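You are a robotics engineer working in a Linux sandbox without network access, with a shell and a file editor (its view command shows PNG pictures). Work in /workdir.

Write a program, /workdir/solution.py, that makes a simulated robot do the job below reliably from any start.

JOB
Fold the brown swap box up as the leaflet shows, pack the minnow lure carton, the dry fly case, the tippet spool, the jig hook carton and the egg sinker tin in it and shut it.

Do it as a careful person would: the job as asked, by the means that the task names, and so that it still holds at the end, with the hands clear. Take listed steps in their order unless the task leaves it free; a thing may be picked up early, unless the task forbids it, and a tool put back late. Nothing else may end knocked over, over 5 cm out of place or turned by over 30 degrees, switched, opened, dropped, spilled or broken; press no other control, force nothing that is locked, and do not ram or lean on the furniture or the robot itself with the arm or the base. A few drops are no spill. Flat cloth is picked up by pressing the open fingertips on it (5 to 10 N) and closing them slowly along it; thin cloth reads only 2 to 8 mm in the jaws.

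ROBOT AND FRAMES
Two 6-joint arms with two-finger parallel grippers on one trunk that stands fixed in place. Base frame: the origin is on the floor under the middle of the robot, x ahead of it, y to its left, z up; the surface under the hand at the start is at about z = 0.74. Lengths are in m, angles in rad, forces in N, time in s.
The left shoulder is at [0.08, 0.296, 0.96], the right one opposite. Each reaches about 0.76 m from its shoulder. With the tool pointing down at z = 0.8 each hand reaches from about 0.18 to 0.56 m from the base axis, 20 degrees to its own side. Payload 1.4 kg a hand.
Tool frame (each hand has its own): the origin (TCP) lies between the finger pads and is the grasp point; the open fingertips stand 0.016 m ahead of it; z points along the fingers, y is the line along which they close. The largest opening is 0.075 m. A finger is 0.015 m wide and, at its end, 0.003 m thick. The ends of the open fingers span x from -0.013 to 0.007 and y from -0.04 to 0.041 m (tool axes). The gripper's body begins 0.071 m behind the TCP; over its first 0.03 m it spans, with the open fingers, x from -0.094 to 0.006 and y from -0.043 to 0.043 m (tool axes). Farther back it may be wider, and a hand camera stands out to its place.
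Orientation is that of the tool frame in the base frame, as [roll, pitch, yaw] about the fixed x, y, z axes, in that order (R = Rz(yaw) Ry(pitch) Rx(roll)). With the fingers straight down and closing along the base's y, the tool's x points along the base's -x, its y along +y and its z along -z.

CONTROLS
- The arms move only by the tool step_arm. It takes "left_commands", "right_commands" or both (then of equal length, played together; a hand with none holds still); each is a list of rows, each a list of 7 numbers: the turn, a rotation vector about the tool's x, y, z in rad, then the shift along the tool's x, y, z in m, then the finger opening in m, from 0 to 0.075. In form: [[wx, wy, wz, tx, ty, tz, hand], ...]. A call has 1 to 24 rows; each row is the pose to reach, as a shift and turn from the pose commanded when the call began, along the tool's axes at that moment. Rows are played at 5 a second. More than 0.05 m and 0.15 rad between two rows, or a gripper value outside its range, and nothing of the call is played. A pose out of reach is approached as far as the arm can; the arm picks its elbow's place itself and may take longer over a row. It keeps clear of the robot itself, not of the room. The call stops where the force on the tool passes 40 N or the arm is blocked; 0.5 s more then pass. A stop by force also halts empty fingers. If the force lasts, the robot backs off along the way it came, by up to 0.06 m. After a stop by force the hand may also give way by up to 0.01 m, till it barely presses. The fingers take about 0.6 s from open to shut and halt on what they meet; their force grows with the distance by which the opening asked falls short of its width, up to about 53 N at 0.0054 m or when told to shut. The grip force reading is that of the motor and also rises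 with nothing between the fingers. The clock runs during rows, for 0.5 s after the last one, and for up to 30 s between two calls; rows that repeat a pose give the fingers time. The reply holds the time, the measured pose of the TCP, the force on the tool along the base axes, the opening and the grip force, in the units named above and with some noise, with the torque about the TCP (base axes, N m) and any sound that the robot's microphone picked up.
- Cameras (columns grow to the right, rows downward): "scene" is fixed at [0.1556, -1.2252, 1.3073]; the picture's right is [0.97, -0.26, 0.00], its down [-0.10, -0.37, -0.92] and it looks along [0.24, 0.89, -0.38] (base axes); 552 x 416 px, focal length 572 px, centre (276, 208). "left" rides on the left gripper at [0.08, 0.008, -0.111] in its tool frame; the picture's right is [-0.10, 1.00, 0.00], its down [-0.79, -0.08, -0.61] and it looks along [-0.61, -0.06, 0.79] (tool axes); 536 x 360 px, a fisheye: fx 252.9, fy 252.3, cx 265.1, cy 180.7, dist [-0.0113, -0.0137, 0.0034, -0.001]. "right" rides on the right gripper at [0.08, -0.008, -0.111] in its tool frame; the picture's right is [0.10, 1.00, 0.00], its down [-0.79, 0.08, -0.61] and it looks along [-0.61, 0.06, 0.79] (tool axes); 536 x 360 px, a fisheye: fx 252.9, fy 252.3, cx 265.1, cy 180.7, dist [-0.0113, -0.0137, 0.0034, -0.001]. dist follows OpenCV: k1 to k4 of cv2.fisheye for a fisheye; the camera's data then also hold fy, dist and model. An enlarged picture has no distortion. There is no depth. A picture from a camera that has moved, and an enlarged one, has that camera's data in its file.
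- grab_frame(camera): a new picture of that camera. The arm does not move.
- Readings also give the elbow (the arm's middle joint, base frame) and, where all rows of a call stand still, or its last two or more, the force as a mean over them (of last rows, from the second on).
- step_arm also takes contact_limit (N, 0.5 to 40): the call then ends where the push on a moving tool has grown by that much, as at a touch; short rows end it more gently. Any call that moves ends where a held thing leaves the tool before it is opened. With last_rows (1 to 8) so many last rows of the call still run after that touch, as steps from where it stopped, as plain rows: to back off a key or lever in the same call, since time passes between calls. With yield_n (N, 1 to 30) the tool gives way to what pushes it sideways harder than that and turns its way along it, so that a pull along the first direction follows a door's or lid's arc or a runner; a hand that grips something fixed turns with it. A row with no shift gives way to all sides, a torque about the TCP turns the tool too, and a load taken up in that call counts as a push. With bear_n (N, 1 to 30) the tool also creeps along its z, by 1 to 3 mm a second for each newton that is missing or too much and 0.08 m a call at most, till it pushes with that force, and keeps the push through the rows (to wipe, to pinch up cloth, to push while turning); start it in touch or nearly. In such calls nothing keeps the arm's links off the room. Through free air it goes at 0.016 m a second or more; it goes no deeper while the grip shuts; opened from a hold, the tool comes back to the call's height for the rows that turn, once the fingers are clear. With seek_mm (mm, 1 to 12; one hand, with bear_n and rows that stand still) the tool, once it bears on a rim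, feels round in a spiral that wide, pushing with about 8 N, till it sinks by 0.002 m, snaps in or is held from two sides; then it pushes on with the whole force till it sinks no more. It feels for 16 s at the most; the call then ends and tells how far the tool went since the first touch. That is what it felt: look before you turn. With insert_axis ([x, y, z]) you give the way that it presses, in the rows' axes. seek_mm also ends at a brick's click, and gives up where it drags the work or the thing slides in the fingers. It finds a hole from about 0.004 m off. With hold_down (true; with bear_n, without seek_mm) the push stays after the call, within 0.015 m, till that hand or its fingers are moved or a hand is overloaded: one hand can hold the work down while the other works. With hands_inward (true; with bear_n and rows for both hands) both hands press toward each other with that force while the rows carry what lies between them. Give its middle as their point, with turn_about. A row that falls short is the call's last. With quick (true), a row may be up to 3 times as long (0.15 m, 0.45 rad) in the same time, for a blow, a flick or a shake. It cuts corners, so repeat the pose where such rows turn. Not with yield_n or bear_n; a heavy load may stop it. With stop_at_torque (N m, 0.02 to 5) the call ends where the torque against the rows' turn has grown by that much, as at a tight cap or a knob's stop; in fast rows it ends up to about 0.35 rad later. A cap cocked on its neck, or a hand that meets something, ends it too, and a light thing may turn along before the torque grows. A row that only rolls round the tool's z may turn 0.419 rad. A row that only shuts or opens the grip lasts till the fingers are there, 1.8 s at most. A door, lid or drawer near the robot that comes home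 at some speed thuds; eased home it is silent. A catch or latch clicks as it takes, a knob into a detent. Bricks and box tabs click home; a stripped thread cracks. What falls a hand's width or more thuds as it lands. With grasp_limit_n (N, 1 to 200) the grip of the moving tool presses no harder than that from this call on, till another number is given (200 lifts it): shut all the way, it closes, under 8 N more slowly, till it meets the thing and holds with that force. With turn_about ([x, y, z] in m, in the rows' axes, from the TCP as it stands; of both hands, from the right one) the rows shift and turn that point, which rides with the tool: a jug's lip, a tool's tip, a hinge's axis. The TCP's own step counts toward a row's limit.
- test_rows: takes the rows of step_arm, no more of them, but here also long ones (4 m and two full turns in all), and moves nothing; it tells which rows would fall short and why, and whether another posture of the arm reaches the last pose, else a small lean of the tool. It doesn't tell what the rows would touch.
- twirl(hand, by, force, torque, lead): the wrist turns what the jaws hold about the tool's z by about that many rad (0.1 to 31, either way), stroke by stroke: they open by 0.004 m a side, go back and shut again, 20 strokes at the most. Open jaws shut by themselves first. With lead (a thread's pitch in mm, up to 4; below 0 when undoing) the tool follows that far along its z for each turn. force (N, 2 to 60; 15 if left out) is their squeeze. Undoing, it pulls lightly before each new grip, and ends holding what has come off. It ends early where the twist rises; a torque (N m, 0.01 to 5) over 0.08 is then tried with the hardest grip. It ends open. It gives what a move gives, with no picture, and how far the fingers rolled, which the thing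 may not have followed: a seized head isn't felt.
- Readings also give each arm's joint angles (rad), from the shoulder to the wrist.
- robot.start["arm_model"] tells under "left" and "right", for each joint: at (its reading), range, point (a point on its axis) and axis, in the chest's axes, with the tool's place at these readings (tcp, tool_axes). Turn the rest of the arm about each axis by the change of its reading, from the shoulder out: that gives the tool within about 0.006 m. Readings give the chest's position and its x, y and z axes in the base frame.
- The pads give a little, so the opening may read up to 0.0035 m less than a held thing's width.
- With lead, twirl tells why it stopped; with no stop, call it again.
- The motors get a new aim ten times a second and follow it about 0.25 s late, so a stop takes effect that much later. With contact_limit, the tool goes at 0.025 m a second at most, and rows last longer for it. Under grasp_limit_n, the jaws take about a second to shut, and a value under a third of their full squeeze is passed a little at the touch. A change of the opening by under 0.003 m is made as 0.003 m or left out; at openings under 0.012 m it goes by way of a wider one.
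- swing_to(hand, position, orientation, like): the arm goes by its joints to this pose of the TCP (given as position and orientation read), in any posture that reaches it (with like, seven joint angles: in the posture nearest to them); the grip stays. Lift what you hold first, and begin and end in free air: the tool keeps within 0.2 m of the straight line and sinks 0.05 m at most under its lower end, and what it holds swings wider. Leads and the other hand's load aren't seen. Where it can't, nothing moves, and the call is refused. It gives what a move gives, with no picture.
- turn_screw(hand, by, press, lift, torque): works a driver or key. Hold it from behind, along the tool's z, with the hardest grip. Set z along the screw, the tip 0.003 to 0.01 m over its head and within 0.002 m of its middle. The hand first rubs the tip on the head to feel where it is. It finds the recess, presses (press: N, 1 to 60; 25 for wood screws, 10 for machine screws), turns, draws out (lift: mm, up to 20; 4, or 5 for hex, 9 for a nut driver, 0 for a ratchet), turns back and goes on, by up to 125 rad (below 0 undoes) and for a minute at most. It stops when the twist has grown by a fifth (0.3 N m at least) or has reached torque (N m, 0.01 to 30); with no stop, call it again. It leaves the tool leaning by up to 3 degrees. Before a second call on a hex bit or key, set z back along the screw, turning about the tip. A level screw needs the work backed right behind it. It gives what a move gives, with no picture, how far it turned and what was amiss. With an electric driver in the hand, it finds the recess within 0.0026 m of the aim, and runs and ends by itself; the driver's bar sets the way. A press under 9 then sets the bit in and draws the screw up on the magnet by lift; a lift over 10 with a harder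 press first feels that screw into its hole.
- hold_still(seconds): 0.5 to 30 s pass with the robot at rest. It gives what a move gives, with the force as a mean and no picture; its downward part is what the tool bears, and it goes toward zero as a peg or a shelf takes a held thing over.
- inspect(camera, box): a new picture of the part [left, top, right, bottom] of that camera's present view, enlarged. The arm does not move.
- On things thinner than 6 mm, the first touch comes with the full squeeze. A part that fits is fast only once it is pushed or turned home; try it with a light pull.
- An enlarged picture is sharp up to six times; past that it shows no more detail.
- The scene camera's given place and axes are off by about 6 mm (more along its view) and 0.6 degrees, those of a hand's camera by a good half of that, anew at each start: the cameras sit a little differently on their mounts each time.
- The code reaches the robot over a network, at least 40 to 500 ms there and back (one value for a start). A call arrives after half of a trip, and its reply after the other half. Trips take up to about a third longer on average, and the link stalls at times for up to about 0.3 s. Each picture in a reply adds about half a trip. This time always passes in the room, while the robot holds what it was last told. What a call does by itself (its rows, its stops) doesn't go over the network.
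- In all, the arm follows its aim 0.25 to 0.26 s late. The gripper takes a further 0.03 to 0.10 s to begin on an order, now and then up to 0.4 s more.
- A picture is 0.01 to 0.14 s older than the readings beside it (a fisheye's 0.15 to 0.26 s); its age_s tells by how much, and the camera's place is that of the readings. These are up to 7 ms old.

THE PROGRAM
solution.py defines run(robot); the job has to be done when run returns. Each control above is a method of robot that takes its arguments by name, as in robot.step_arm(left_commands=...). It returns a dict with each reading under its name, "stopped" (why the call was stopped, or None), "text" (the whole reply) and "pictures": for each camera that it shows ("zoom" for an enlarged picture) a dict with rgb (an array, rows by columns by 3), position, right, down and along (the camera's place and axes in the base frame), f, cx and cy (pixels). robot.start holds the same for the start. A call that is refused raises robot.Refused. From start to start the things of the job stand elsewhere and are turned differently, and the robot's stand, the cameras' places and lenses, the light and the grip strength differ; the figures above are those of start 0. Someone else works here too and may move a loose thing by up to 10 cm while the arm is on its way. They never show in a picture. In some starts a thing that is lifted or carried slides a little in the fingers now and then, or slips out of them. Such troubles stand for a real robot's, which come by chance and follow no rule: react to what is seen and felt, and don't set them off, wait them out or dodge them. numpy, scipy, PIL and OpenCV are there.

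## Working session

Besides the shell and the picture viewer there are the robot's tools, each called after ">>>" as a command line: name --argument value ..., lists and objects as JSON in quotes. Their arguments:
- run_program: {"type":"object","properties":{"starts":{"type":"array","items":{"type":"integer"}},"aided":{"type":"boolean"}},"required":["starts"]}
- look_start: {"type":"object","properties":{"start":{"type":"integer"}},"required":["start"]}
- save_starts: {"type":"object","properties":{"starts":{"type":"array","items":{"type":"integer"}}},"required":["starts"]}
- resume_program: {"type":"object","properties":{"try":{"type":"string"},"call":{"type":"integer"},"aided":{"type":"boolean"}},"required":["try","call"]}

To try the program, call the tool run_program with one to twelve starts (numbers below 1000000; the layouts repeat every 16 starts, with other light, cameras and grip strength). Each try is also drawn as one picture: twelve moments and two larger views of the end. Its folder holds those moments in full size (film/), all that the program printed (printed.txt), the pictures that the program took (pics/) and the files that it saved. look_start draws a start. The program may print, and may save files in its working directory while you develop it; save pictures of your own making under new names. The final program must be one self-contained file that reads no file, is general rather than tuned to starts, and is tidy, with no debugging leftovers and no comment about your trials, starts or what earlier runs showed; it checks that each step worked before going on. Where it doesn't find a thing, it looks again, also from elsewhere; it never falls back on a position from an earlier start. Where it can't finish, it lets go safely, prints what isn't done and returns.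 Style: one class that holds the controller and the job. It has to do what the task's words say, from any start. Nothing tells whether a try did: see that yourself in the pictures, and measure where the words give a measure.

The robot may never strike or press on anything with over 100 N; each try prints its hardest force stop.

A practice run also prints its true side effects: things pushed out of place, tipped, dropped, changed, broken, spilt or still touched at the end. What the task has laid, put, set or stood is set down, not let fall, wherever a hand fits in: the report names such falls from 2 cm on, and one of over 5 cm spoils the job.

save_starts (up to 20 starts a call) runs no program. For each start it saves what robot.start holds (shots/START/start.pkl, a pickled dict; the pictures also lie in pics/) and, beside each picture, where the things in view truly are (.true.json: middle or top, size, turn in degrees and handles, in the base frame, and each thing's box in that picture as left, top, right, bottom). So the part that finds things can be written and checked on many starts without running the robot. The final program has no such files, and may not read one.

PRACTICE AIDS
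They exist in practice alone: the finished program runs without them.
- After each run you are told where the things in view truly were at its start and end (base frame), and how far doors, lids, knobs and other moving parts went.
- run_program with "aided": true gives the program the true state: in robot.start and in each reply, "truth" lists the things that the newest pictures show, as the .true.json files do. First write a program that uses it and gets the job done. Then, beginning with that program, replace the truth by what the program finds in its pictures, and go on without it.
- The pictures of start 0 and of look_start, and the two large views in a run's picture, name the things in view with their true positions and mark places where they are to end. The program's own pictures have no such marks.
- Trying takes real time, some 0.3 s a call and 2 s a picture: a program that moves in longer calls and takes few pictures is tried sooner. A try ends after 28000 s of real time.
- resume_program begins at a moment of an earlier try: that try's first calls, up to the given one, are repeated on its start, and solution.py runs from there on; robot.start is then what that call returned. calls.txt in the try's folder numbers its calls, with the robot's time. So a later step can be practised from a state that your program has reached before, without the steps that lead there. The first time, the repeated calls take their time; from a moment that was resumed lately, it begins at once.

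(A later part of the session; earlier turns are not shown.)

```bash
cd /workdir && sed -n 1,420p src/b_core.py
```

```text
class Failed(Exception):
    """A step of the job could not be done."""


class BoxPacker:
    """Estimates the arms' errors and the state of the box from pictures, and does the job."""

    def __init__(self, robot):
        self.robot = robot
        self.arms = {}
        chest = vec(*robot.start["chest position"])
        for hand in HANDS:
            model = robot.start["arm_model"][hand]
            limits = np.array(model["range"])[JOINTS]
            self.arms[hand] = SimpleNamespace(
                at=np.array(model["at"])[JOINTS], low=limits[:, 0] + 0.04, high=limits[:, 1] - 0.04,
                points=np.array(model["point"])[JOINTS] + chest, axes=unit(np.array(model["axis"])[JOINTS]),
                tcp=np.array(model["tcp"]) + chest, tool=squared(np.array(model["tool_axes"]).T),
                drag=vec(0.004, 0.013, 0.009, 0.009, 0.010, 0.007), way=np.zeros(6), grip=OPEN, wrench=np.zeros(6))
        for arm in self.arms.values():
            arm.low[2] = ELBOW
            rest_pose(arm)
        self.take_readings(robot.start)
        for hand, arm in self.arms.items():
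            arm.sent = arm.read
            arm.q_sent = arm.q.copy()
            arm.q_aim = arm.q.copy()
        self.x = np.zeros(STATES)
        spread = np.zeros(STATES)
        spread[BOX] = 0.02, 0.02, 0.002, 1e-4, 1e-4, 0.05
        spread[FOLDS] = 1e-4
        spread[SCENE] = 0.012, 0.012, 0.012, 0.008, 0.008, 0.008
        for part in ARM.values():
            spread[part.joints] = np.radians([1, 1.8, 1.8, 1.8, 1.5, 1.5, .15, .2, .4, .4, .3, .3, .2, .1, .1, .1, .1, .1])
            spread[part.foot] = 0.002
            spread[part.mount] = 0.005, 0.005, 0.005, 0.0035, 0.0035, 0.0035
        self.P = np.diag(spread ** 2)
        self.x[2] = TABLE
        self.home = None
        self.scene = robot.start["pictures"]["scene"]
        self.clicked = False

    # ------------------------------------------------------------------ readings and frames

    def take_readings(self, reply):
        for hand, arm in self.arms.items():
            arm.read = (vec(*reply[hand + "_position"]), Rotation.from_euler("xyz", reply[hand + "_orientation"]).as_matrix())
            arm.q = np.array(reply[hand + "_joint angles"])[JOINTS]
            arm.gap = reply[hand + "_finger_gap"]
            arm.force = vec(*reply[hand + "_ft_force"])

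    def true_joints(self, hand, q, slack):
        return q + error_terms(self.arms[hand], q, slack) @ self.x[ARM[hand].joints]

    def slack(self, hand):
        arm = self.arms[hand]
        return np.tanh((arm.q_sent - arm.q) / 0.003)

    def tool(self, hand, q=None):
        """Where the middle between the fingertips truly is, and the tool's axes."""
        arm = self.arms[hand]
        p, R, _, _ = forward(arm, self.true_joints(hand, arm.q if q is None else q, self.slack(hand)))
        return p + self.x[ARM[hand].foot] + TIP * R[:, 2], R

    def finger(self, hand, finger):
        """Where the inner edge of one fingertip truly is."""
        p, R = self.tool(hand)
        return p + finger * self.arms[hand].gap / 2 * R[:, 1]

    def balls(self, hand):
        arm = self.arms[hand]
        return arm_balls(arm, self.true_joints(hand, arm.q, np.zeros(6)), arm.gap)

    def box_frame(self):
        return self.x[0:3].copy(), rot(self.x[3:6])

    def world(self, point, R=None):
        """A point, or a pose, of the box frame in the base frame."""
        origin, turn = self.box_frame()
        p = origin + np.asarray(point, float) @ turn.T
        return p if R is None else (p, turn @ R)

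    def local(self, point):
        origin, turn = self.box_frame()
        return (np.asarray(point, float) - origin) @ turn

    def angle(self, name):
        return math.degrees(self.x[FOLDS][NAMES.index(name)])

    def expect(self, name, degrees, spread):
        """Replace what is known about a crease."""
        i = FOLDS.start + NAMES.index(name)
        self.x[i] = math.radians(degrees)
        self.P[i, :] = self.P[:, i] = 0
        self.P[i, i] = math.radians(spread) ** 2

    def loosen(self, shift, degrees):
        """Allow for the box having slid."""
        self.P[[0, 1, 5], [0, 1, 5]] += vec(shift, shift, math.radians(degrees)) ** 2

    # ------------------------------------------------------------------ motion

    def solve(self, hand, tip, R):
        """The joint readings at which the fingertips truly are at a pose, and the room left to their limits."""
        arm = self.arms[hand]
        q, room = inverse(arm, tip - TIP * R[:, 2] - self.x[ARM[hand].foot], R)
        q = 2 * q - self.true_joints(hand, q, np.zeros(6))
        return np.clip(q, arm.low, arm.high), min(room + 0.04, (q - arm.low).min(), (arm.high - q).min())

    def aimed(self, hand):
        """Where the middle between the fingertips was last sent, and the tool's axes."""
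        arm = self.arms[hand]
        p, R, _, _ = forward(arm, self.true_joints(hand, arm.q_aim, np.zeros(6)))
        return p + self.x[ARM[hand].foot] + TIP * R[:, 2], R

    def line(self, hand, poses, step=None):
        """Rows (joint angles, opening, wrench and its joint torques) along straight lines through poses, or one for each."""
        arm = self.arms[hand]
        grip, wrench = arm.grip, arm.wrench
        p0, R0 = self.aimed(hand)
        rows = []
        for target in poses:
            R, gap = R0 if target.R is None else target.R, grip if target.gap is None else target.gap
            lever = R @ (target.at + vec(0, target.finger * gap / 2, 0))
            p = p0 if target.p is None else target.p - lever
            push = np.r_[target.force, np.cross(lever, target.force)]
            turn = unrot(R0.T @ R)
            n = 1 if step is None else max(1, math.ceil(max(
                np.linalg.norm(p - p0) / step, np.linalg.norm(turn) / min(0.09, 12 * step),
                np.linalg.norm((push - wrench)[:3]) / 4) - 0.01))
            for t in np.arange(1, n + 1) / n:
                tip, load = p0 + (p - p0) * t, wrench + (push - wrench) * t
                q, reach = self.solve(hand, tip, R0 @ rot(turn * t))
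                if reach < (-0.02 if step is None else -0.3):
                    raise Failed("the %s hand does not reach %s" % (hand, np.round(p, 3)))
                _, _, points, joints = forward(arm, q)
                give = np.c_[np.cross(joints, tip - points), joints] @ load / STIFFNESS
                rows.append(SimpleNamespace(q=q, grip=grip + (gap - grip) * t, wrench=load, give=give,
                                            reach=min(reach, (q + give - arm.low).min(), (arm.high - q - give).min())))
            p0, R0, grip, wrench = p, R, gap, push
        return rows

    def play(self, plans, **options):
        """Run rows, leading each joint by its friction and by the torque asked of it. Tells whether they all ran."""
        leads = {}
        for hand, rows in plans.items():
            arm, leads[hand] = self.arms[hand], []
            last = arm.q_aim if arm.wrench.any() else arm.q
            for row in rows:
                moving = np.abs(row.q - last) > 0.0015
                arm.way = np.where(moving, np.sign(row.q - last), arm.way)
                last = np.where(moving, row.q, last)
                lead = row.q + arm.way * (arm.drag - self.x[ARM[hand].joints][12:]) + row.give
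                leads[hand].append((np.clip(lead, arm.low - 0.015, arm.high + 0.015), row.grip))
            arm.q_aim, arm.wrench = rows[-1].q, rows[-1].wrench
        return self.send(leads, **options)

    def send(self, plans, **options):
        """Send rows of commanded joint angles as they are."""
        poses = {hand: [(*self.arms[hand].sent, self.arms[hand].q_sent, self.arms[hand].grip)] for hand in plans}
        for i in range(max(map(len, plans.values()))):
            steps, parts = {}, 1
            for hand, rows in plans.items():
                (p0, R0, q0, _), (q, grip) = poses[hand][-1], rows[min(i, len(rows) - 1)]
                p, R = forward(self.arms[hand], q)[:2]
                parts = max(parts, math.ceil(max(np.linalg.norm(p - p0) / 0.045, np.linalg.norm(unrot(R0.T @ R)) / 0.13)))
                steps[hand] = q0, q, grip
            for hand, (q0, q1, grip) in steps.items():
                poses[hand] += [(*forward(self.arms[hand], q)[:2], q, grip) for q in np.linspace(q0, q1, parts + 1)[1:]]
        poses = {hand: rows[1:] for hand, rows in poses.items()}
        count = max(map(len, poses.values()))
        for first in range(0, count, 24):
            commands = {}
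            for hand, rows in poses.items():
                p0, R0 = self.arms[hand].sent
                commands[hand + "_commands"] = [
                    [*map(float, unrot(R0.T @ R)), *map(float, (p - p0) @ R0), float(np.clip(grip, 0, OPEN))]
                    for p, R, _, grip in rows[first:first + 24]]
            reply = self.robot.step_arm(**commands, **options)
            for hand, rows in poses.items():
                arm = self.arms[hand]
                p, R, arm.q_sent, arm.grip = rows[first:first + 24][-1]
                arm.sent = (p, R)
            if not self.heed(reply):
                return False
            if "out of reach" in reply["text"]:
                self.synchronise(*plans)
                return False
        return True

    def heed(self, reply):
        """Take in a reply. Tells whether its call ran without a stop."""
        self.take_readings(reply)
        self.clicked |= "heard: click" in reply["text"]
        self.note(reply)
        if reply["stopped"]:
            for hand in HANDS:
                self.resume(hand)
        return not reply["stopped"]

    def dwell(self, seconds):
        return self.heed(self.robot.hold_still(seconds=seconds))

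    def synchronise(self, *hands):
        """Make the robot's command known again by sending hands to where they are, or a little clear of the body."""
        for hand in hands:
            for _ in range(3):
                p, R = self.arms[hand].read
                try:
                    self.heed(self.robot.swing_to(hand=hand, position=p.tolist(), orientation=Rotation.from_matrix(R).as_euler("xyz").tolist()))
                    break
                except self.robot.Refused:
                    row = [0, 0, 0, *(vec(0.015, 0, 0.015) @ R).tolist(), float(self.arms[hand].grip)]
                    self.heed(self.robot.step_arm(**{hand + "_commands": [row]}))
            self.resume(hand)

    def resume(self, hand):
        """Go on from where an arm stands, as the robot does after a stop."""
        arm = self.arms[hand]
        arm.sent, arm.q_sent, arm.q_aim, arm.wrench = arm.read, arm.q.copy(), arm.q.copy(), np.zeros(6)

    def note(self, reply):
        pass

    def move(self, hand, *poses, step=0.025, **options):
        return self.play({hand: self.line(hand, poses, step)}, **options)

    def together(self, paths, **options):
        """Take both hands through poses in step, a row for each."""
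        return self.play({hand: self.line(hand, poses) for hand, poses in paths.items()}, **options)

    def miss(self, hand):
        """How far the fingertips are from where they were sent."""
        return self.tool(hand)[0] - self.aimed(hand)[0]

    def settle(self, hand, within=0.001):
        """In free air, trim the command joint by joint till the hand is where it was sent."""
        arm = self.arms[hand]
        for attempt in range(5):
            lead = arm.q_sent - arm.q
            if attempt == 0:
                trailing = lead * arm.way > 0.3 * arm.drag
                arm.drag = np.where(trailing, 0.8 * arm.drag + 0.2 * np.minimum(np.abs(lead), 2 * arm.drag), arm.drag)
            if np.linalg.norm(self.miss(hand)) < within:
                break
            short = arm.q_aim - self.x[ARM[hand].joints][12:] * self.slack(hand) - arm.q
            onward = short * lead > 0
            trim = np.where(onward, arm.q_sent + short, arm.q + short + np.sign(short) * 0.85 * arm.drag)
            off = np.abs(short) > 0.0012
            arm.way = np.where(off, np.sign(short), arm.way)
            trim = np.clip(trim, arm.q - 0.01 - 2 * arm.drag, arm.q + 0.01 + 2 * arm.drag)
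            self.send({hand: [(np.where(off, trim, arm.q_sent), arm.grip)]})

    def reach(self, hand, *poses, step=0.025, within=0.001):
        self.move(hand, *poses, step=step)
        self.settle(hand, within)

    def follow(self, hand, poses, limit=18, guided=np.zeros(3), lost=np.inf):
        """Push through poses one by one, adding the force that the fingertips' lag shows to be missing,
        except in a direction in which the work guides them. Tells whether they kept within a distance."""
        arm, extra = self.arms[hand], np.zeros(3)
        for target in poses:
            force = target.force + extra
            force *= min(1, limit / (np.linalg.norm(force) + 1e-9))
            self.move(hand, pose(target.p, target.R, target.gap, force, target.finger, target.at), step=0.005)
            _, _, points, joints = forward(arm, arm.q)
            J = np.cross(joints, self.tool(hand)[0] - points).T
            free = np.eye(3) - np.outer(guided, guided)
            give = free @ (J / STIFFNESS) @ J.T @ free + 5e-4 * np.eye(3)
            extra = free @ (force - target.force) - 0.7 * np.linalg.solve(give, free @ self.miss(hand))
            self.trace(hand, force)
            if np.linalg.norm(self.miss(hand)) > lost:
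                return False
        return True

    def trace(self, hand, force):
        pass

    def probe(self, hand, tag):
        pass

    def remark(self, *words):
        pass

    def surroundings(self, hand, working=False):
        """A function that tells the room between an arm at some joint angles and all that it may not touch;
        at work, it may touch the box, and the table with its fingers."""
        arm, (others, sizes) = self.arms[hand], self.balls(OTHER[hand])
        card = None if working else cKDTree(self.card_points())
        error = self.true_joints(hand, arm.q, np.zeros(6)) - arm.q

        def room(q, gap, give=0):
            balls, radii = arm_balls(arm, q + error, gap)
            asked = arm_balls(arm, q + give, gap)[0] if np.any(give) else balls
            height = balls[:, 2] - np.interp(balls[:, 1] - self.home[1], (0.18, 0.22), (TABLE, TABLE + 0.03))
            distances = [np.linalg.norm(b - np.clip(b, *PLATFORM), axis=1) for b in (balls, asked)]
            distances += [(self.home + (0.197, 0, 0) - balls) @ EASEL, (np.linalg.norm(balls[:, None] - others, axis=2) - sizes).min(1)]
            distances.append(np.linalg.norm(balls - np.minimum(balls, 0.97) * UP - arm.points[0] * (1, 1, 0), axis=1) - 0.04)
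            if working:
                height[:FINGER_BALLS] = np.inf
            else:
                distances.append(card.query(balls)[0] - CARD)
            return (np.min(distances + [height], 0) - radii).min()

        return room

    def best_fit(self, hand, paths, enough=0.0):
        """The reach and room that the first list of poses with enough of them has to spare, or the best; and that list."""
        room, best = self.surroundings(hand, working=True), (-np.inf, None)
        for poses in paths:
            try:
                rows = self.line(hand, poses)
            except Failed:
                continue
            spare = min(min(row.reach / 4 - 0.012, room(row.q, row.grip, row.give) - 0.009) for row in rows)
            if spare > best[0]:
                best = spare, poses
            if spare > enough:
                break
        return best

    def first_fit(self, hand, paths, enough=0.0):
        spare, poses = self.best_fit(hand, paths, enough)
        if spare < -0.014:
            raise Failed("the %s hand has no room to work" % hand)
        self.remark("fit", hand, round(spare, 3))
        return poses

    def route(self, nodes, room, margin):
        """The shortest free way from the first to the second of some joint angles, by way of the others."""
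        needs = [min(margin, room(q) - 0.003) for q in nodes]
        cost, checked = np.linalg.norm((np.array(nodes)[:, None] - nodes) * (1, 1, 1, 0.5, 0.5, 0.3), axis=2) + 0.05, set()

        def free(i, j):
            span = np.abs(nodes[i] - nodes[j]).max()
            return all(room(nodes[i] + (nodes[j] - nodes[i]) * t) >
                       min(margin, needs[i] + 0.04 * t * span, needs[j] + 0.04 * (1 - t) * span)
                       for t in np.linspace(0, 1, 3 + int(span / 0.04))[1:-1])

        while True:
            lengths, onward = dijkstra(cost, indices=1, return_predecessors=True)
            if np.isinf(lengths[0]):
                return None
            legs = [(0, onward[0])]
            while legs[-1][1] != 1:
                legs.append((legs[-1][1], onward[legs[-1][1]]))
            blocked = [leg for leg in legs if leg not in checked and not free(*leg)]
            if not blocked:
                return [q for i, j in legs for q in [*np.linspace(nodes[i], nodes[j], 2 + int(np.abs(nodes[i] - nodes[j]).max() / 0.1))[1:], nodes[j]]]
            checked.update(legs)
            for i, j in blocked:
                cost[i, j] = cost[j, i] = np.inf

    def swing(self, hand, target, margin=0.02):
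        """Go to a pose through free air, joint by joint, by way of other poses where something is in the way."""
        arm, room, goal = self.arms[hand], self.surroundings(hand), self.line(hand, [target])[0]
        ends, gap, random = [arm.q_aim, goal.q], max(goal.grip, arm.grip), np.random.default_rng(0)
        vias = [inverse(arm, p - back * R[:, 2] + rise * UP, R)[0] for p, R in (forward(arm, q)[:2] for q in ends)
                for back, rise in ((0.05, 0), (0.12, 0), (0.2, 0), (0, 0.06), (0, 0.15), (0.1, 0.1), (0.12, 0.2), (0.2, 0.12))]
        vias.append(self.solve(hand, PARK[hand], DOWN)[0])
        for _ in range(4):
            vias = [q for q in np.clip(vias, arm.low, arm.high) if room(q, gap) > margin]
            way = self.route([arm.q_aim, goal.q] + vias, lambda q: room(q, gap), margin)
            if way and self.play({hand: [SimpleNamespace(q=q, grip=goal.grip, wrench=np.zeros(6), give=0) for q in way]}):
                return
            vias += [q + random.normal(0, spread, 6) for q in ends for spread in np.linspace(0.05, 0.35, 30)]
        raise Failed("the %s hand finds no free way to %s" % (hand, np.round(target.p, 3)))

    def approach(self, hand, paths, look=None):
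        """Go to the start of the first fitting path and look from there, till things are where they were thought to be.
        Gives the path as it is then."""
        def begins_here(path):
            return np.linalg.norm(path[0].p - start.p) < 0.012 and np.linalg.norm(unrot(path[0].R.T @ start.R)) < 0.1

        poses = self.first_fit(hand, paths())
        for _ in range(5):
            start = poses[0]
            self.swing(hand, start)
            (look or self.look)(hand)
            options = list(paths())
            poses, (spare, close) = self.first_fit(hand, options), self.best_fit(hand, filter(begins_here, options))
            if spare > min(0, self.best_fit(hand, [poses])[0]) - 0.005:
                return close
        raise Failed("things do not keep still")

    # ------------------------------------------------------------------ pictures

    def shoot(self, hand):
        arm = self.arms[hand]
        self.send({hand: [(arm.q_sent, arm.grip)]})
        return self.view(hand, self.robot.grab_frame(camera=hand)["pictures"][hand])

    def zoom(self, point, half):
        """An enlarged scene picture of the room around a point."""
        pic = self.scene
        Q = (point - pic["position"]) @ np.c_[pic["right"], pic["down"], pic["along"]]
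        middle, size = project(pic, Q), vec(1, 0.75) * half * pic["f"] / Q[2]
        box = np.clip([middle - size, middle + size], 0, pic["rgb"].shape[1::-1]).astype(int).ravel().tolist()
        return self.view("scene", self.robot.inspect(camera="scene", box=box)["pictures"]["zoom"])

    def view(self, camera, pic):
        """A picture with all that is needed to place its camera."""
        view = SimpleNamespace(camera=camera, pic=pic, rgb=pic["rgb"].astype(np.float32), wobble=np.zeros(6))
        view.hidden = np.zeros(pic["rgb"].shape[:2], np.uint8)
        balls = [self.balls(hand) for hand in HANDS if hand != camera] + [shoulder_balls(arm) for arm in self.arms.values()]
        view.balls, view.radii = (np.concatenate(part) for part in zip(*balls))
        if camera in HANDS:
            arm = self.arms[camera]
            view.q, view.gap, view.terms = arm.q, arm.gap, error_terms(arm, arm.q, self.slack(camera))
            p, R = self.mount(camera)
            for part in finger_parts(arm.gap):
                dense = (part[:, None, None] + (part[None, :, None] - part[:, None, None]) * vec(0, .33, .66)[:, None]).reshape(-1, 3)
                cv2.fillConvexPoly(view.hidden, cv2.convexHull(project(pic, (dense - p) @ R).astype(np.int32)), 1)
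            margin = 9 if self.P[ARM[camera].mount, ARM[camera].mount][4, 4] < 0.001 ** 2 else 25
            view.hidden = cv2.dilate(view.hidden, np.ones((margin, margin), np.uint8))
            rows, columns = np.indices(view.hidden.shape)
            view.hidden[np.hypot(columns - pic["cx"], rows - pic["cy"]) > 250] = 1
        view.hidden[:3], view.hidden[-3:], view.hidden[:, :3], view.hidden[:, -3:] = 1, 1, 1, 1
```

```bash
cd /workdir && sed -n 420,760p src/b_core.py
```

```text
        view.hidden[:3], view.hidden[-3:], view.hidden[:, :3], view.hidden[:, -3:] = 1, 1, 1, 1
        return view

    def mount(self, hand):
        p, R = camera_mount(hand)
        error = self.x[ARM[hand].mount]
        return p + error[3:], rot(error[:3]) @ R

    def camera(self, view):
        """Place and axes of a picture's camera, and how its turn and shift depend on the state and the wobble."""
        J = np.zeros((6, STATES + 6))
        if view.camera == "scene":
            pic = view.pic
            J[:, SCENE] = np.eye(6)
            axes = squared(np.c_[pic["right"], pic["down"], pic["along"]])
            return vec(*pic["position"]) + self.x[SCENE][3:], rot(self.x[SCENE][:3]) @ axes, J
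        part = ARM[view.camera]
        p, R, points, axes = forward(self.arms[view.camera], view.q + view.terms @ self.x[part.joints])
        offset, turn = self.mount(view.camera)
        eye = p + R @ offset
        J[:, part.joints] = np.r_[axes.T, np.cross(axes, eye - points).T] @ view.terms
        J[3:, part.foot] = np.eye(3)
        J[:, part.mount] = np.kron(np.eye(2), R)
        J[:, STATES:] = np.eye(6)
        return eye + self.x[part.foot] + view.wobble[3:], rot(view.wobble[:3]) @ R @ turn, J

    def unhidden(self, view, uv):
        height, width = view.hidden.shape
        return view.hidden[np.clip(uv[..., 1], 0, height - 1).astype(int), np.clip(uv[..., 0], 0, width - 1).astype(int)] == 0

    def normals(self, pic, Q, tangent, outward):
        """Pixels of edge points, the edges' outward normals there, and the pixels gained along them per metre."""
        uv = project(pic, Q)
        slopes = np.stack([(project(pic, Q + 1e-5 * e) - uv) / 1e-5 for e in np.eye(3)], -1)
        along = unit(np.einsum("nij,nj->ni", slopes, tangent))
        n = np.c_[along[:, 1], -along[:, 0]]
        gain = np.einsum("ni,nij->nj", n, slopes)
        side = np.where((gain * outward).sum(1) < 0, -1.0, 1.0)[:, None]
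        return uv, n * side, gain * side

    def steepest(self, image, uv, n, reach, blur):
        """Where an image falls most steeply along normals, and how steeply."""
        d = np.arange(-math.ceil(reach) - 3, math.ceil(reach) + 3.01, 0.5)
        fall = -2 * ndimage.gaussian_filter1d(sample(image, uv[:, None] + n[:, None] * d[:, None]), 2 * blur, axis=1, order=1)
        k = np.where(np.abs(d) <= reach + 0.25, fall, -1e9).argmax(1)
        a, b, c = (fall[np.arange(len(k)), k + i] for i in (-1, 0, 1))
        peak = (b >= a) & (b >= c)
        return d[k] + 0.25 * np.clip((a - c) / np.minimum(a - 2 * b + c, -1e-9), -1, 1), np.where(peak, b, 0)

    def fit(self, view, measure, schedule, place=None):
        """Update the state from one picture; measure(view, reach) gives Jacobian, residuals and their spread.
        The search may begin with the box at another place."""
        prior = np.r_[self.x, np.zeros(6)]
        if place is not None:
            self.x[[0, 1, 5]] = place
        information = np.zeros((STATES + 6,) * 2)
        information[:STATES, :STATES] = np.linalg.inv(self.P)
        information[STATES:, STATES:] = np.diag(1 / vec(.002, .002, .002, .0005, .0005, .0005) ** 2)
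        for reach in schedule:
            J, r, spread = measure(view, reach)
            state, step = np.r_[self.x, view.wobble], np.zeros(STATES + 6)
            for _ in range(6):
                w = 1 / (spread ** 2 + (r - J @ step) ** 2 * (spread / max(0.5, reach / 4)) ** 2)
                H = information + J.T @ (J * w[:, None])
                step = np.linalg.solve(H, J.T @ (w * r) + information @ (prior - state))
            self.x, view.wobble = (state + step)[:STATES], (state + step)[STATES:]
        self.P = np.linalg.inv(H)[:STATES, :STATES]
        return r - J @ step

    def finger_edges(self, view, reach):
        p, R = self.mount(view.camera)
        points, tangents, outward = finger_outline(view.gap)
        uv, n, gain = self.normals(view.pic, (points - p) @ R, tangents @ R, outward @ R)
        offset, strength = self.steepest(-view.rgb[..., 0], uv, n, reach, max(0.75, reach / 8))
        J = np.zeros((len(uv), STATES + 6))
        gain = gain @ R.T
        J[:, ARM[view.camera].mount] = np.c_[np.cross(gain, points - p), -gain]
        good = strength > 12 / max(1, reach / 6)
        return J[good], offset[good], np.full(good.sum(), 1.0)

    def placed_panels(self):
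        """Turn and shift of every panel from the flat blank to the base frame."""
        origin, turn = self.box_frame()
        frames = panel_frames(self.x[FOLDS]).values()
        return np.array([turn @ R for R, _ in frames]), np.array([origin + turn @ t for _, t in frames])

    def card_points(self):
        turns, shifts = self.placed_panels()
        return np.einsum("nij,nj->ni", turns[FACES.panel], FACES.point) + shifts[FACES.panel]

    def in_sight(self, view, eye, points):
        """Which points the arms and their platform don't hide."""
        way = points - eye
        crossings = (PLATFORM[:, None] - eye) / np.where(way == 0, 1e-9, way)
        enters, leaves = crossings.min(0).max(1), crossings.max(0).min(1)
        far = np.linalg.norm(way, axis=1)
        along = (way / far[:, None]) @ (view.balls - eye).T
        aside = ((view.balls - eye) ** 2).sum(1) - along ** 2
        covered = (aside < (view.radii + 0.004) ** 2) & (along > 0) & (along < far[:, None] + view.radii)
        return ~covered.any(1) & ((enters > leaves) | (leaves < 0) | (enters > 1))

    def edge_profiles(self, view, reach, panels=None):
        """For the edges of the faces that a camera sees: how much each place across them looks like that edge."""
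        eye, axes, twist = self.camera(view)
        turns, shifts = self.placed_panels()
        bend = self.x[FOLDS][RIM.crease]
        pick = (RIM.crease == 0) | (np.abs(bend) > 0.7)
        if panels is not None:
            pick &= panels[RIM.panel]
        panel, cut, bend = RIM.panel[pick], RIM.crease[pick] == 0, bend[pick]
        middle = np.einsum("nij,nj->ni", turns[panel], RIM.point[pick]) + shifts[panel]
        outward = np.einsum("nij,nj->ni", turns[panel], RIM.outward[pick])
        facing = (unit(eye - middle) * turns[panel, :, 2]).sum(1)
        normal = turns[panel, :, 2] * np.sign(facing)[:, None]
        mitre = -CARD / 2 * np.tan(bend / 2) * np.where(facing > 0, 1, -0.4)
        points = middle + CARD / 2 * normal + mitre[:, None] * outward
        uv, n, gain = self.normals(view.pic, (points - eye) @ axes, np.cross(outward, normal) @ axes, outward @ axes)
        keep = (np.abs(facing) > 0.12) & self.unhidden(view, uv) & self.in_sight(view, eye, points)
        keep[keep] = cast(turns, shifts, eye, (points - 0.002 * outward)[keep]).min(0) > 0.995
        panel, cut, points, outward, normal, uv, n, gain = (a[keep] for a in (panel, cut, points, outward, normal, uv, n, gain))
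        gain = gain @ axes.T
        width = np.where(cut, -CARD * (gain * normal).sum(1), 0)
        behind = cast(turns, shifts, eye, points + 0.006 * outward - CARD * normal * (width > 0)[:, None]).min(0)
        on_table = cut & np.isinf(behind) & (points[:, 2] < self.x[2] + 0.007) & (normal[:, 2] > 0.9)
        margin = 4 + math.ceil(max(width.max(initial=0), 0))
        d = np.arange(-math.ceil(reach) - 4, math.ceil(reach) + margin + 0.01, 0.5)
        side = np.c_[n[:, 1], -n[:, 0]] * np.clip(0.002 * np.linalg.norm(gain, axis=1), 1, 4)[:, None]
        colour = sum(sample(view.rgb, (uv + k * side)[:, None] + n[:, None] * d[:, None]) for k in (-1, -.5, 0, .5, 1)) / 5 \
            if len(uv) else np.zeros((0, len(d), 3))
        slope = 2 * ndimage.gaussian_filter1d(colour, 2 * max(0.65, reach / 8), axis=1, order=1)
        fall, steep = -slope[..., 0], np.linalg.norm(slope, axis=2) / 1.6
        inside = np.roll(colour, 4, 1)
        brown = np.clip(((inside[..., 0] - inside[..., 1:].max(2)) / (inside.sum(2) + 30) + 0.02) / 0.03, 0.1, 1)
        later = np.minimum(np.arange(len(d)) + np.round(2 * np.maximum(width, 0)).astype(int)[:, None], len(d) - 1)
        second = np.where(np.isinf(behind)[:, None], 0.4 * np.take_along_axis(steep, later, 1), -np.take_along_axis(fall, later, 1))
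        score = brown * np.where(on_table[:, None], fall, np.where(width[:, None] > 1.2, fall + second, steep))
        J = np.c_[np.cross(gain, points - eye), -gain] @ twist
        J[:, BOX] = np.c_[gain, np.cross(points - self.x[:3], gain)]
        pivots = np.einsum("pij,pj->pi", turns, [p.pivot for p in PANELS.values()]) + shifts
        hinges = np.einsum("pij,pj->pi", turns, [p.axis for p in PANELS.values()])
        J[:, FOLDS] = ANCESTRY[panel] * np.einsum("npi,ni->np", np.cross(hinges, points[:, None] - pivots), gain)
        spread = np.where(on_table, 0.8, np.hypot(1.2, 0.0012 * np.linalg.norm(gain, axis=1)) * np.where(cut, 1, 1.5))
        use = ~(cut & (np.abs(behind - 1) < 0.04) & (normal[:, 2] > 0.9) & (points[:, 2] < self.x[2] + 0.007))
        return SimpleNamespace(d=d, score=np.where(np.abs(d) <= reach + 0.75, score, 0)[use], J=J[use], spread=spread[use],
                               uv=uv[use], n=n[use], points=points[use], outline=np.isinf(behind)[use])

    def box_edges(self, view, reach):
        edges = view.edges = self.edge_profiles(view, reach)
        k = np.where(np.abs(edges.d) <= reach + 0.25, edges.score, -1e9).argmax(1)
        a, b, c = (edges.score[np.arange(len(k)), k + i] for i in (-1, 0, 1))
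        offset = edges.d[k] + 0.25 * np.clip((a - c) / np.minimum(a - 2 * b + c, -1e-9), -1, 1)
        view.good = good = (b >= a) & (b >= c) & (b > 5 / max(1, reach / 6))
        return edges.J[good], offset[good], edges.spread[good]

    def top_view(self, view, xs, ys, z):
        """A picture laid onto a level plane, and which of it is seen."""
        eye, axes, _ = self.camera(view)
        grid = np.stack([*np.meshgrid(xs, ys, indexing="ij"), np.full((len(xs), len(ys)), z)], -1)
        uv = project(view.pic, (grid - eye) @ axes)
        return sample(view.rgb, uv), self.unhidden(view, uv)

    def find_blank(self, views):
        """Rough place of the flat blank: where its shape best covers card colour and leaves other colours around."""
        cell = 0.005
        xs, ys = np.arange(-0.1, 1.1, cell), np.arange(-1.0, 0.8, cell)
        evidence = np.zeros((len(xs), len(ys)), np.float32)
        for view in views:
            top, seen = self.top_view(view, xs, ys, TABLE + CARD)
            red, green, blue = np.moveaxis(top, 2, 0)
            warm = np.clip((red - blue) / (top.sum(2) + 30), -0.1, 0.1) + 2 * np.clip((red - green) / (top.sum(2) + 30), -0.1, 0)
            warm += 0.05 * np.log(red + 20)
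            evidence += seen * np.clip((warm - np.median(warm[seen])) / 0.08, -1.5, 1)
        best = (-np.inf,)
        for yaw in range(-30, 31, 3):
            shape = np.zeros((141, 141), np.uint8)
            for panel in PANELS.values():
                cv2.fillPoly(shape, [np.round((panel.outline @ rz(yaw)[:2, :2].T)[:, ::-1] / cell + 70).astype(np.int32)], 1)
            rim = cv2.dilate(shape, np.ones((9, 9), np.uint8)) - shape
            inside = shape - 0.7 * cv2.erode(shape, np.ones((11, 11), np.uint8))
            score = cv2.matchTemplate(evidence, (inside / inside.sum() - rim / rim.sum()).astype(np.float32), cv2.TM_CCORR)
            i, j = np.unravel_index(score.argmax(), score.shape)
            best = max(best, (score[i, j], xs[i + 70], ys[j + 70], yaw))
        self.x[[0, 1, 5]] = best[1], best[2], math.radians(best[3])
        return best[0]

    def likely_places(self, views, span, doubtful):
        """Places of the box, up to a span from the estimate, at which its outline best parts card colour from others."""
        shifts, turns = np.arange(-span, span + 0.001, 0.004), np.arange(-250 * min(span, 0.12), 250 * min(span, 0.12) + 1, 2)
        grid = np.stack([*np.meshgrid(shifts, shifts, indexing="ij"), np.zeros((len(shifts),) * 2)], -1).reshape(-1, 1, 3)
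        score, origin = np.zeros((len(turns), len(grid))), self.x[:3]
        for view in views:
            edges, (eye, axes, _) = self.edge_profiles(view, 1, ~ANCESTRY[:, doubtful].any(1)), self.camera(view)
            points, n = edges.points[edges.outline][::2], edges.n[edges.outline][::2]
            if len(points) > 5:
                width = 0.003 * view.pic["f"] / np.linalg.norm(points - eye, axis=1)[:, None]
                smooth = cv2.GaussianBlur(view.rgb, (0, 0), 0.5 * width.mean())
                warmth = smooth @ np.float32([1.5, -1, -0.5]) / (smooth.sum(2) + 30)
                for k, turn in enumerate(turns):
                    uv = project(view.pic, ((points - origin) @ rz(turn).T + origin - eye + grid) @ axes)
                    contrast = sample(warmth, uv - width * n) - sample(warmth, uv + width * n)
                    score[k] += (np.clip(contrast / 0.12, -1, 1) * self.unhidden(view, uv)).sum(1)
        score = (score - 100 * np.linalg.norm(grid[:, 0], axis=1) - 0.2 * np.abs(turns)[:, None]).reshape(len(turns), len(shifts), -1)
        peaks = np.argwhere(score == ndimage.maximum_filter(score, 5))
        peaks = sorted(peaks, key=lambda peak: -score[tuple(peak)])[:3]
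        return [self.x[[0, 1, 5]] + (shifts[i], shifts[j], math.radians(turns[k])) for k, i, j in peaks]

    def scan(self, views, names, later):
        """Turn creases whose angles are in doubt to where their panels' edges agree best with the pictures;
        the panels on creases that are to be scanned later are left out."""
        folds = [NAMES.index(name) for name in names]
        panels = ANCESTRY[:, folds].any(1) & ~ANCESTRY[:, [NAMES.index(name) for name in later if NAMES.index(name) > folds[-1]]].any(1)
        k = FOLDS.start + np.array(folds)
        expected, spread, best = self.x[k], np.sqrt(np.diag(self.P)[k]), (-np.inf, tuple(self.x[k]))
        ranges = [np.arange(max(-0.6, e - 2.5 * s), min(2.0, e + 2.5 * s), 0.04 * len(k)) for e, s in zip(expected, spread)]
        for angles in itertools.product(*ranges):
            self.x[k], match = angles, 0
            for view in views:
                edges = self.edge_profiles(view, 3 * len(k), panels)
                match += np.clip(edges.score.max(1, initial=0) / 12, 0, 1).sum() - 0.35 * len(edges.uv)
            best = max(best, (match - (((angles - expected) / spread) ** 2).sum(), angles))
        self.x[k] = best[1]

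    def fit_box(self, view, least=0.5, place=None):
        """Fit the box in a picture; keep the result only if enough of its edges agree. Tells how many did, of how many."""
        x, P = self.x.copy(), self.P.copy()
        J = self.edge_profiles(view, 1).J[:, :STATES]
        if len(J) < 30:
            return vec(0, 0)
        J[:, FOLDS] = 0
        doubt = np.sqrt(np.einsum("ni,ij,nj->n", J, P, J)).mean() if place is None else 2
        residuals = self.fit(view, self.box_edges, [r for r in (24, 14, 8) if r < 4 * doubt + 5] + [4, 2.5, 2.5], place)
        count = vec((np.abs(residuals) < view.edges.spread[view.good]).sum(), len(view.good))
        if count[0] < least * count[1]:
            self.x, self.P = x, P
        return count

    def match(self, views, span):
        """Find the box, and its creases that are in doubt, in some pictures. Tells the share of its edges that agree."""
        x, P, best = self.x.copy(), self.P.copy(), (0, self.x.copy(), self.P.copy())
        doubtful = np.diag(P)[FOLDS] > math.radians(4) ** 2
        names = [name for name, doubt in zip(NAMES, doubtful) if doubt]
        pair = [name for name in names if name in ("back", "lid")]
        for place in self.likely_places(views, span, doubtful):
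            self.x, self.P, count = x.copy(), P.copy(), vec(0, 0)
            self.x[[0, 1, 5]] = place
            for group in [pair] * bool(pair) + [[name] for name in names if name not in pair]:
                self.scan(views, group, names)
            for view in views:
                self.loosen(0.002, 1)
                count += self.fit_box(view)
            if count[0] / max(count[1], 60) > best[0]:
                best = count[0] / max(count[1], 60), self.x, self.P
            if best[0] > 0.8:
                break
        self.x, self.P = best[1:] if best[0] > 0.6 else (x, P)
        return best[0]

    def look(self, *hands, **creases):
        """Bring the estimate up to date from the scene camera and some hands' cameras; for creases that have
        changed, give the angle expected and its spread. Where that doesn't fit, search wider, then from elsewhere."""
        for name, (angle, spread) in creases.items():
            self.expect(name, angle, spread)
        self.loosen(0.004, 2)
        for attempt in range(3):
            views = [self.zoom(self.world((0, -0.05, 0.04)), 0.26 + 0.1 * bool(attempt))] + [self.shoot(hand) for hand in hands]
            if self.match(views, 0.016) > 0.6:
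                return
            self.loosen(0.02, 8)
            if self.match(views, 0.11) > 0.6:
                return
            for name in NAMES[1:]:
                if abs(self.angle(name)) > 1:
                    self.expect(name, self.angle(name), 20)
            if self.match(views, 0.11) > 0.6:
                return
            for hand in hands:
                self.oversee(hand, self.world((0, 0.06 * attempt - 0.03, 0)), 0.14)
        raise Failed("the box is not to be made out")

    def oversee(self, hand, point, least, turn=0, tilt=0, sway=0):
        """Go to the nearest pose in free air, from some distance on, in which a hand's camera has a point between
        the open fingers. Tells whether there is one."""
        room, (x, y, _) = self.surroundings(hand), point - self.arms[hand].points[0]
        for distance in least + np.arange(0, 0.13, 0.02):
            steep = max(tilt, np.clip((math.hypot(x, y) + 0.5 * distance - 0.48) / 0.0045, 0, 50))
            R = rz(math.degrees(math.atan2(y, x))) @ ry(-steep) @ rx(sway) @ rz(turn) @ DOWN
            q, reach = self.solve(hand, point - distance * R[:, 2], R)
            if reach > 0.03 and room(q, OPEN) > 0.03:
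                try:
                    self.swing(hand, pose(point - distance * R[:, 2], R, OPEN))
                    return True
                except Failed:
                    pass
        return False

    def calibrate(self, hand):
        """Learn an arm's errors from pictures of the blank in several postures."""
        def agrees(place=None):
            agree, count = self.fit_box(view, 0.7, place)
            return agree >= max(30, 0.7 * count)

        mount, agreed, side = ARM[hand].mount, 0, np.sign(PARK[hand][1])
        for x, y, distance, turn, tilt, sway in (
                (-.02, 0, .13, 0, 0, 0), (-.02, -.02, .08, 60, 20, 25), (0, .03, .08, 95, 10, -25), (.06, .03, .13, 0, 40, 0),
                (0, .01, .06, -50, 20, -30), (-.03, .05, .1, -90, 0, 20), (-.03, .03, .04, 0, 10, 0), (.02, .07, .07, -60, 0, 0),
                (.02, .07, .07, 60, 0, 0), (.04, .05, .1, 20, 0, -20), (.04, .05, .1, -20, 0, 20)):
            if agreed < 7 and self.oversee(hand, self.world((x, side * y, 0)), distance, turn, tilt, sway):
                view = self.shoot(hand)
                self.fit(view, self.finger_edges, [14, 8, 4, 2, 2] if self.P[mount, mount][4, 4] > 0.001 ** 2 else [2, 2])
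                if agrees():
                    agreed += 1
                else:
                    self.look()
                    agreed += any(map(agrees, [None] + self.likely_places([view], 0.04, [])))
        if agreed < 3:
            raise Failed("the %s hand's camera does not make out the blank" % hand)

    def find(self):
        """Find the flat blank, first in the pictures at hand, then from above."""
        views = [self.view(camera, self.robot.start["pictures"][camera]) for camera in ("scene", "right")]
        x, P = self.x.copy(), self.P.copy()
        for spot in ((0.42, -0.2), (0.42, -0.35), (0.42, -0.05)):
            for rough in (views, views[:1], views[1:]):
                self.x, self.P = x.copy(), P.copy()
                self.find_blank(rough)
                self.home = self.x[:3].copy()
                counts = sum(self.fit_box(view, 0.7) for view in views[::-1])
                if counts[0] > 0.8 * max(counts[1], 150):
                    self.home = self.x[:3].copy()
                    return
            self.move("right", pose(vec(*spot, 0.95), lean(0, 20), OPEN))
            views = [self.view("scene", self.robot.grab_frame(camera="scene")["pictures"]["scene"]), self.shoot("right")]
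        raise Failed("the blank is not in sight")
```

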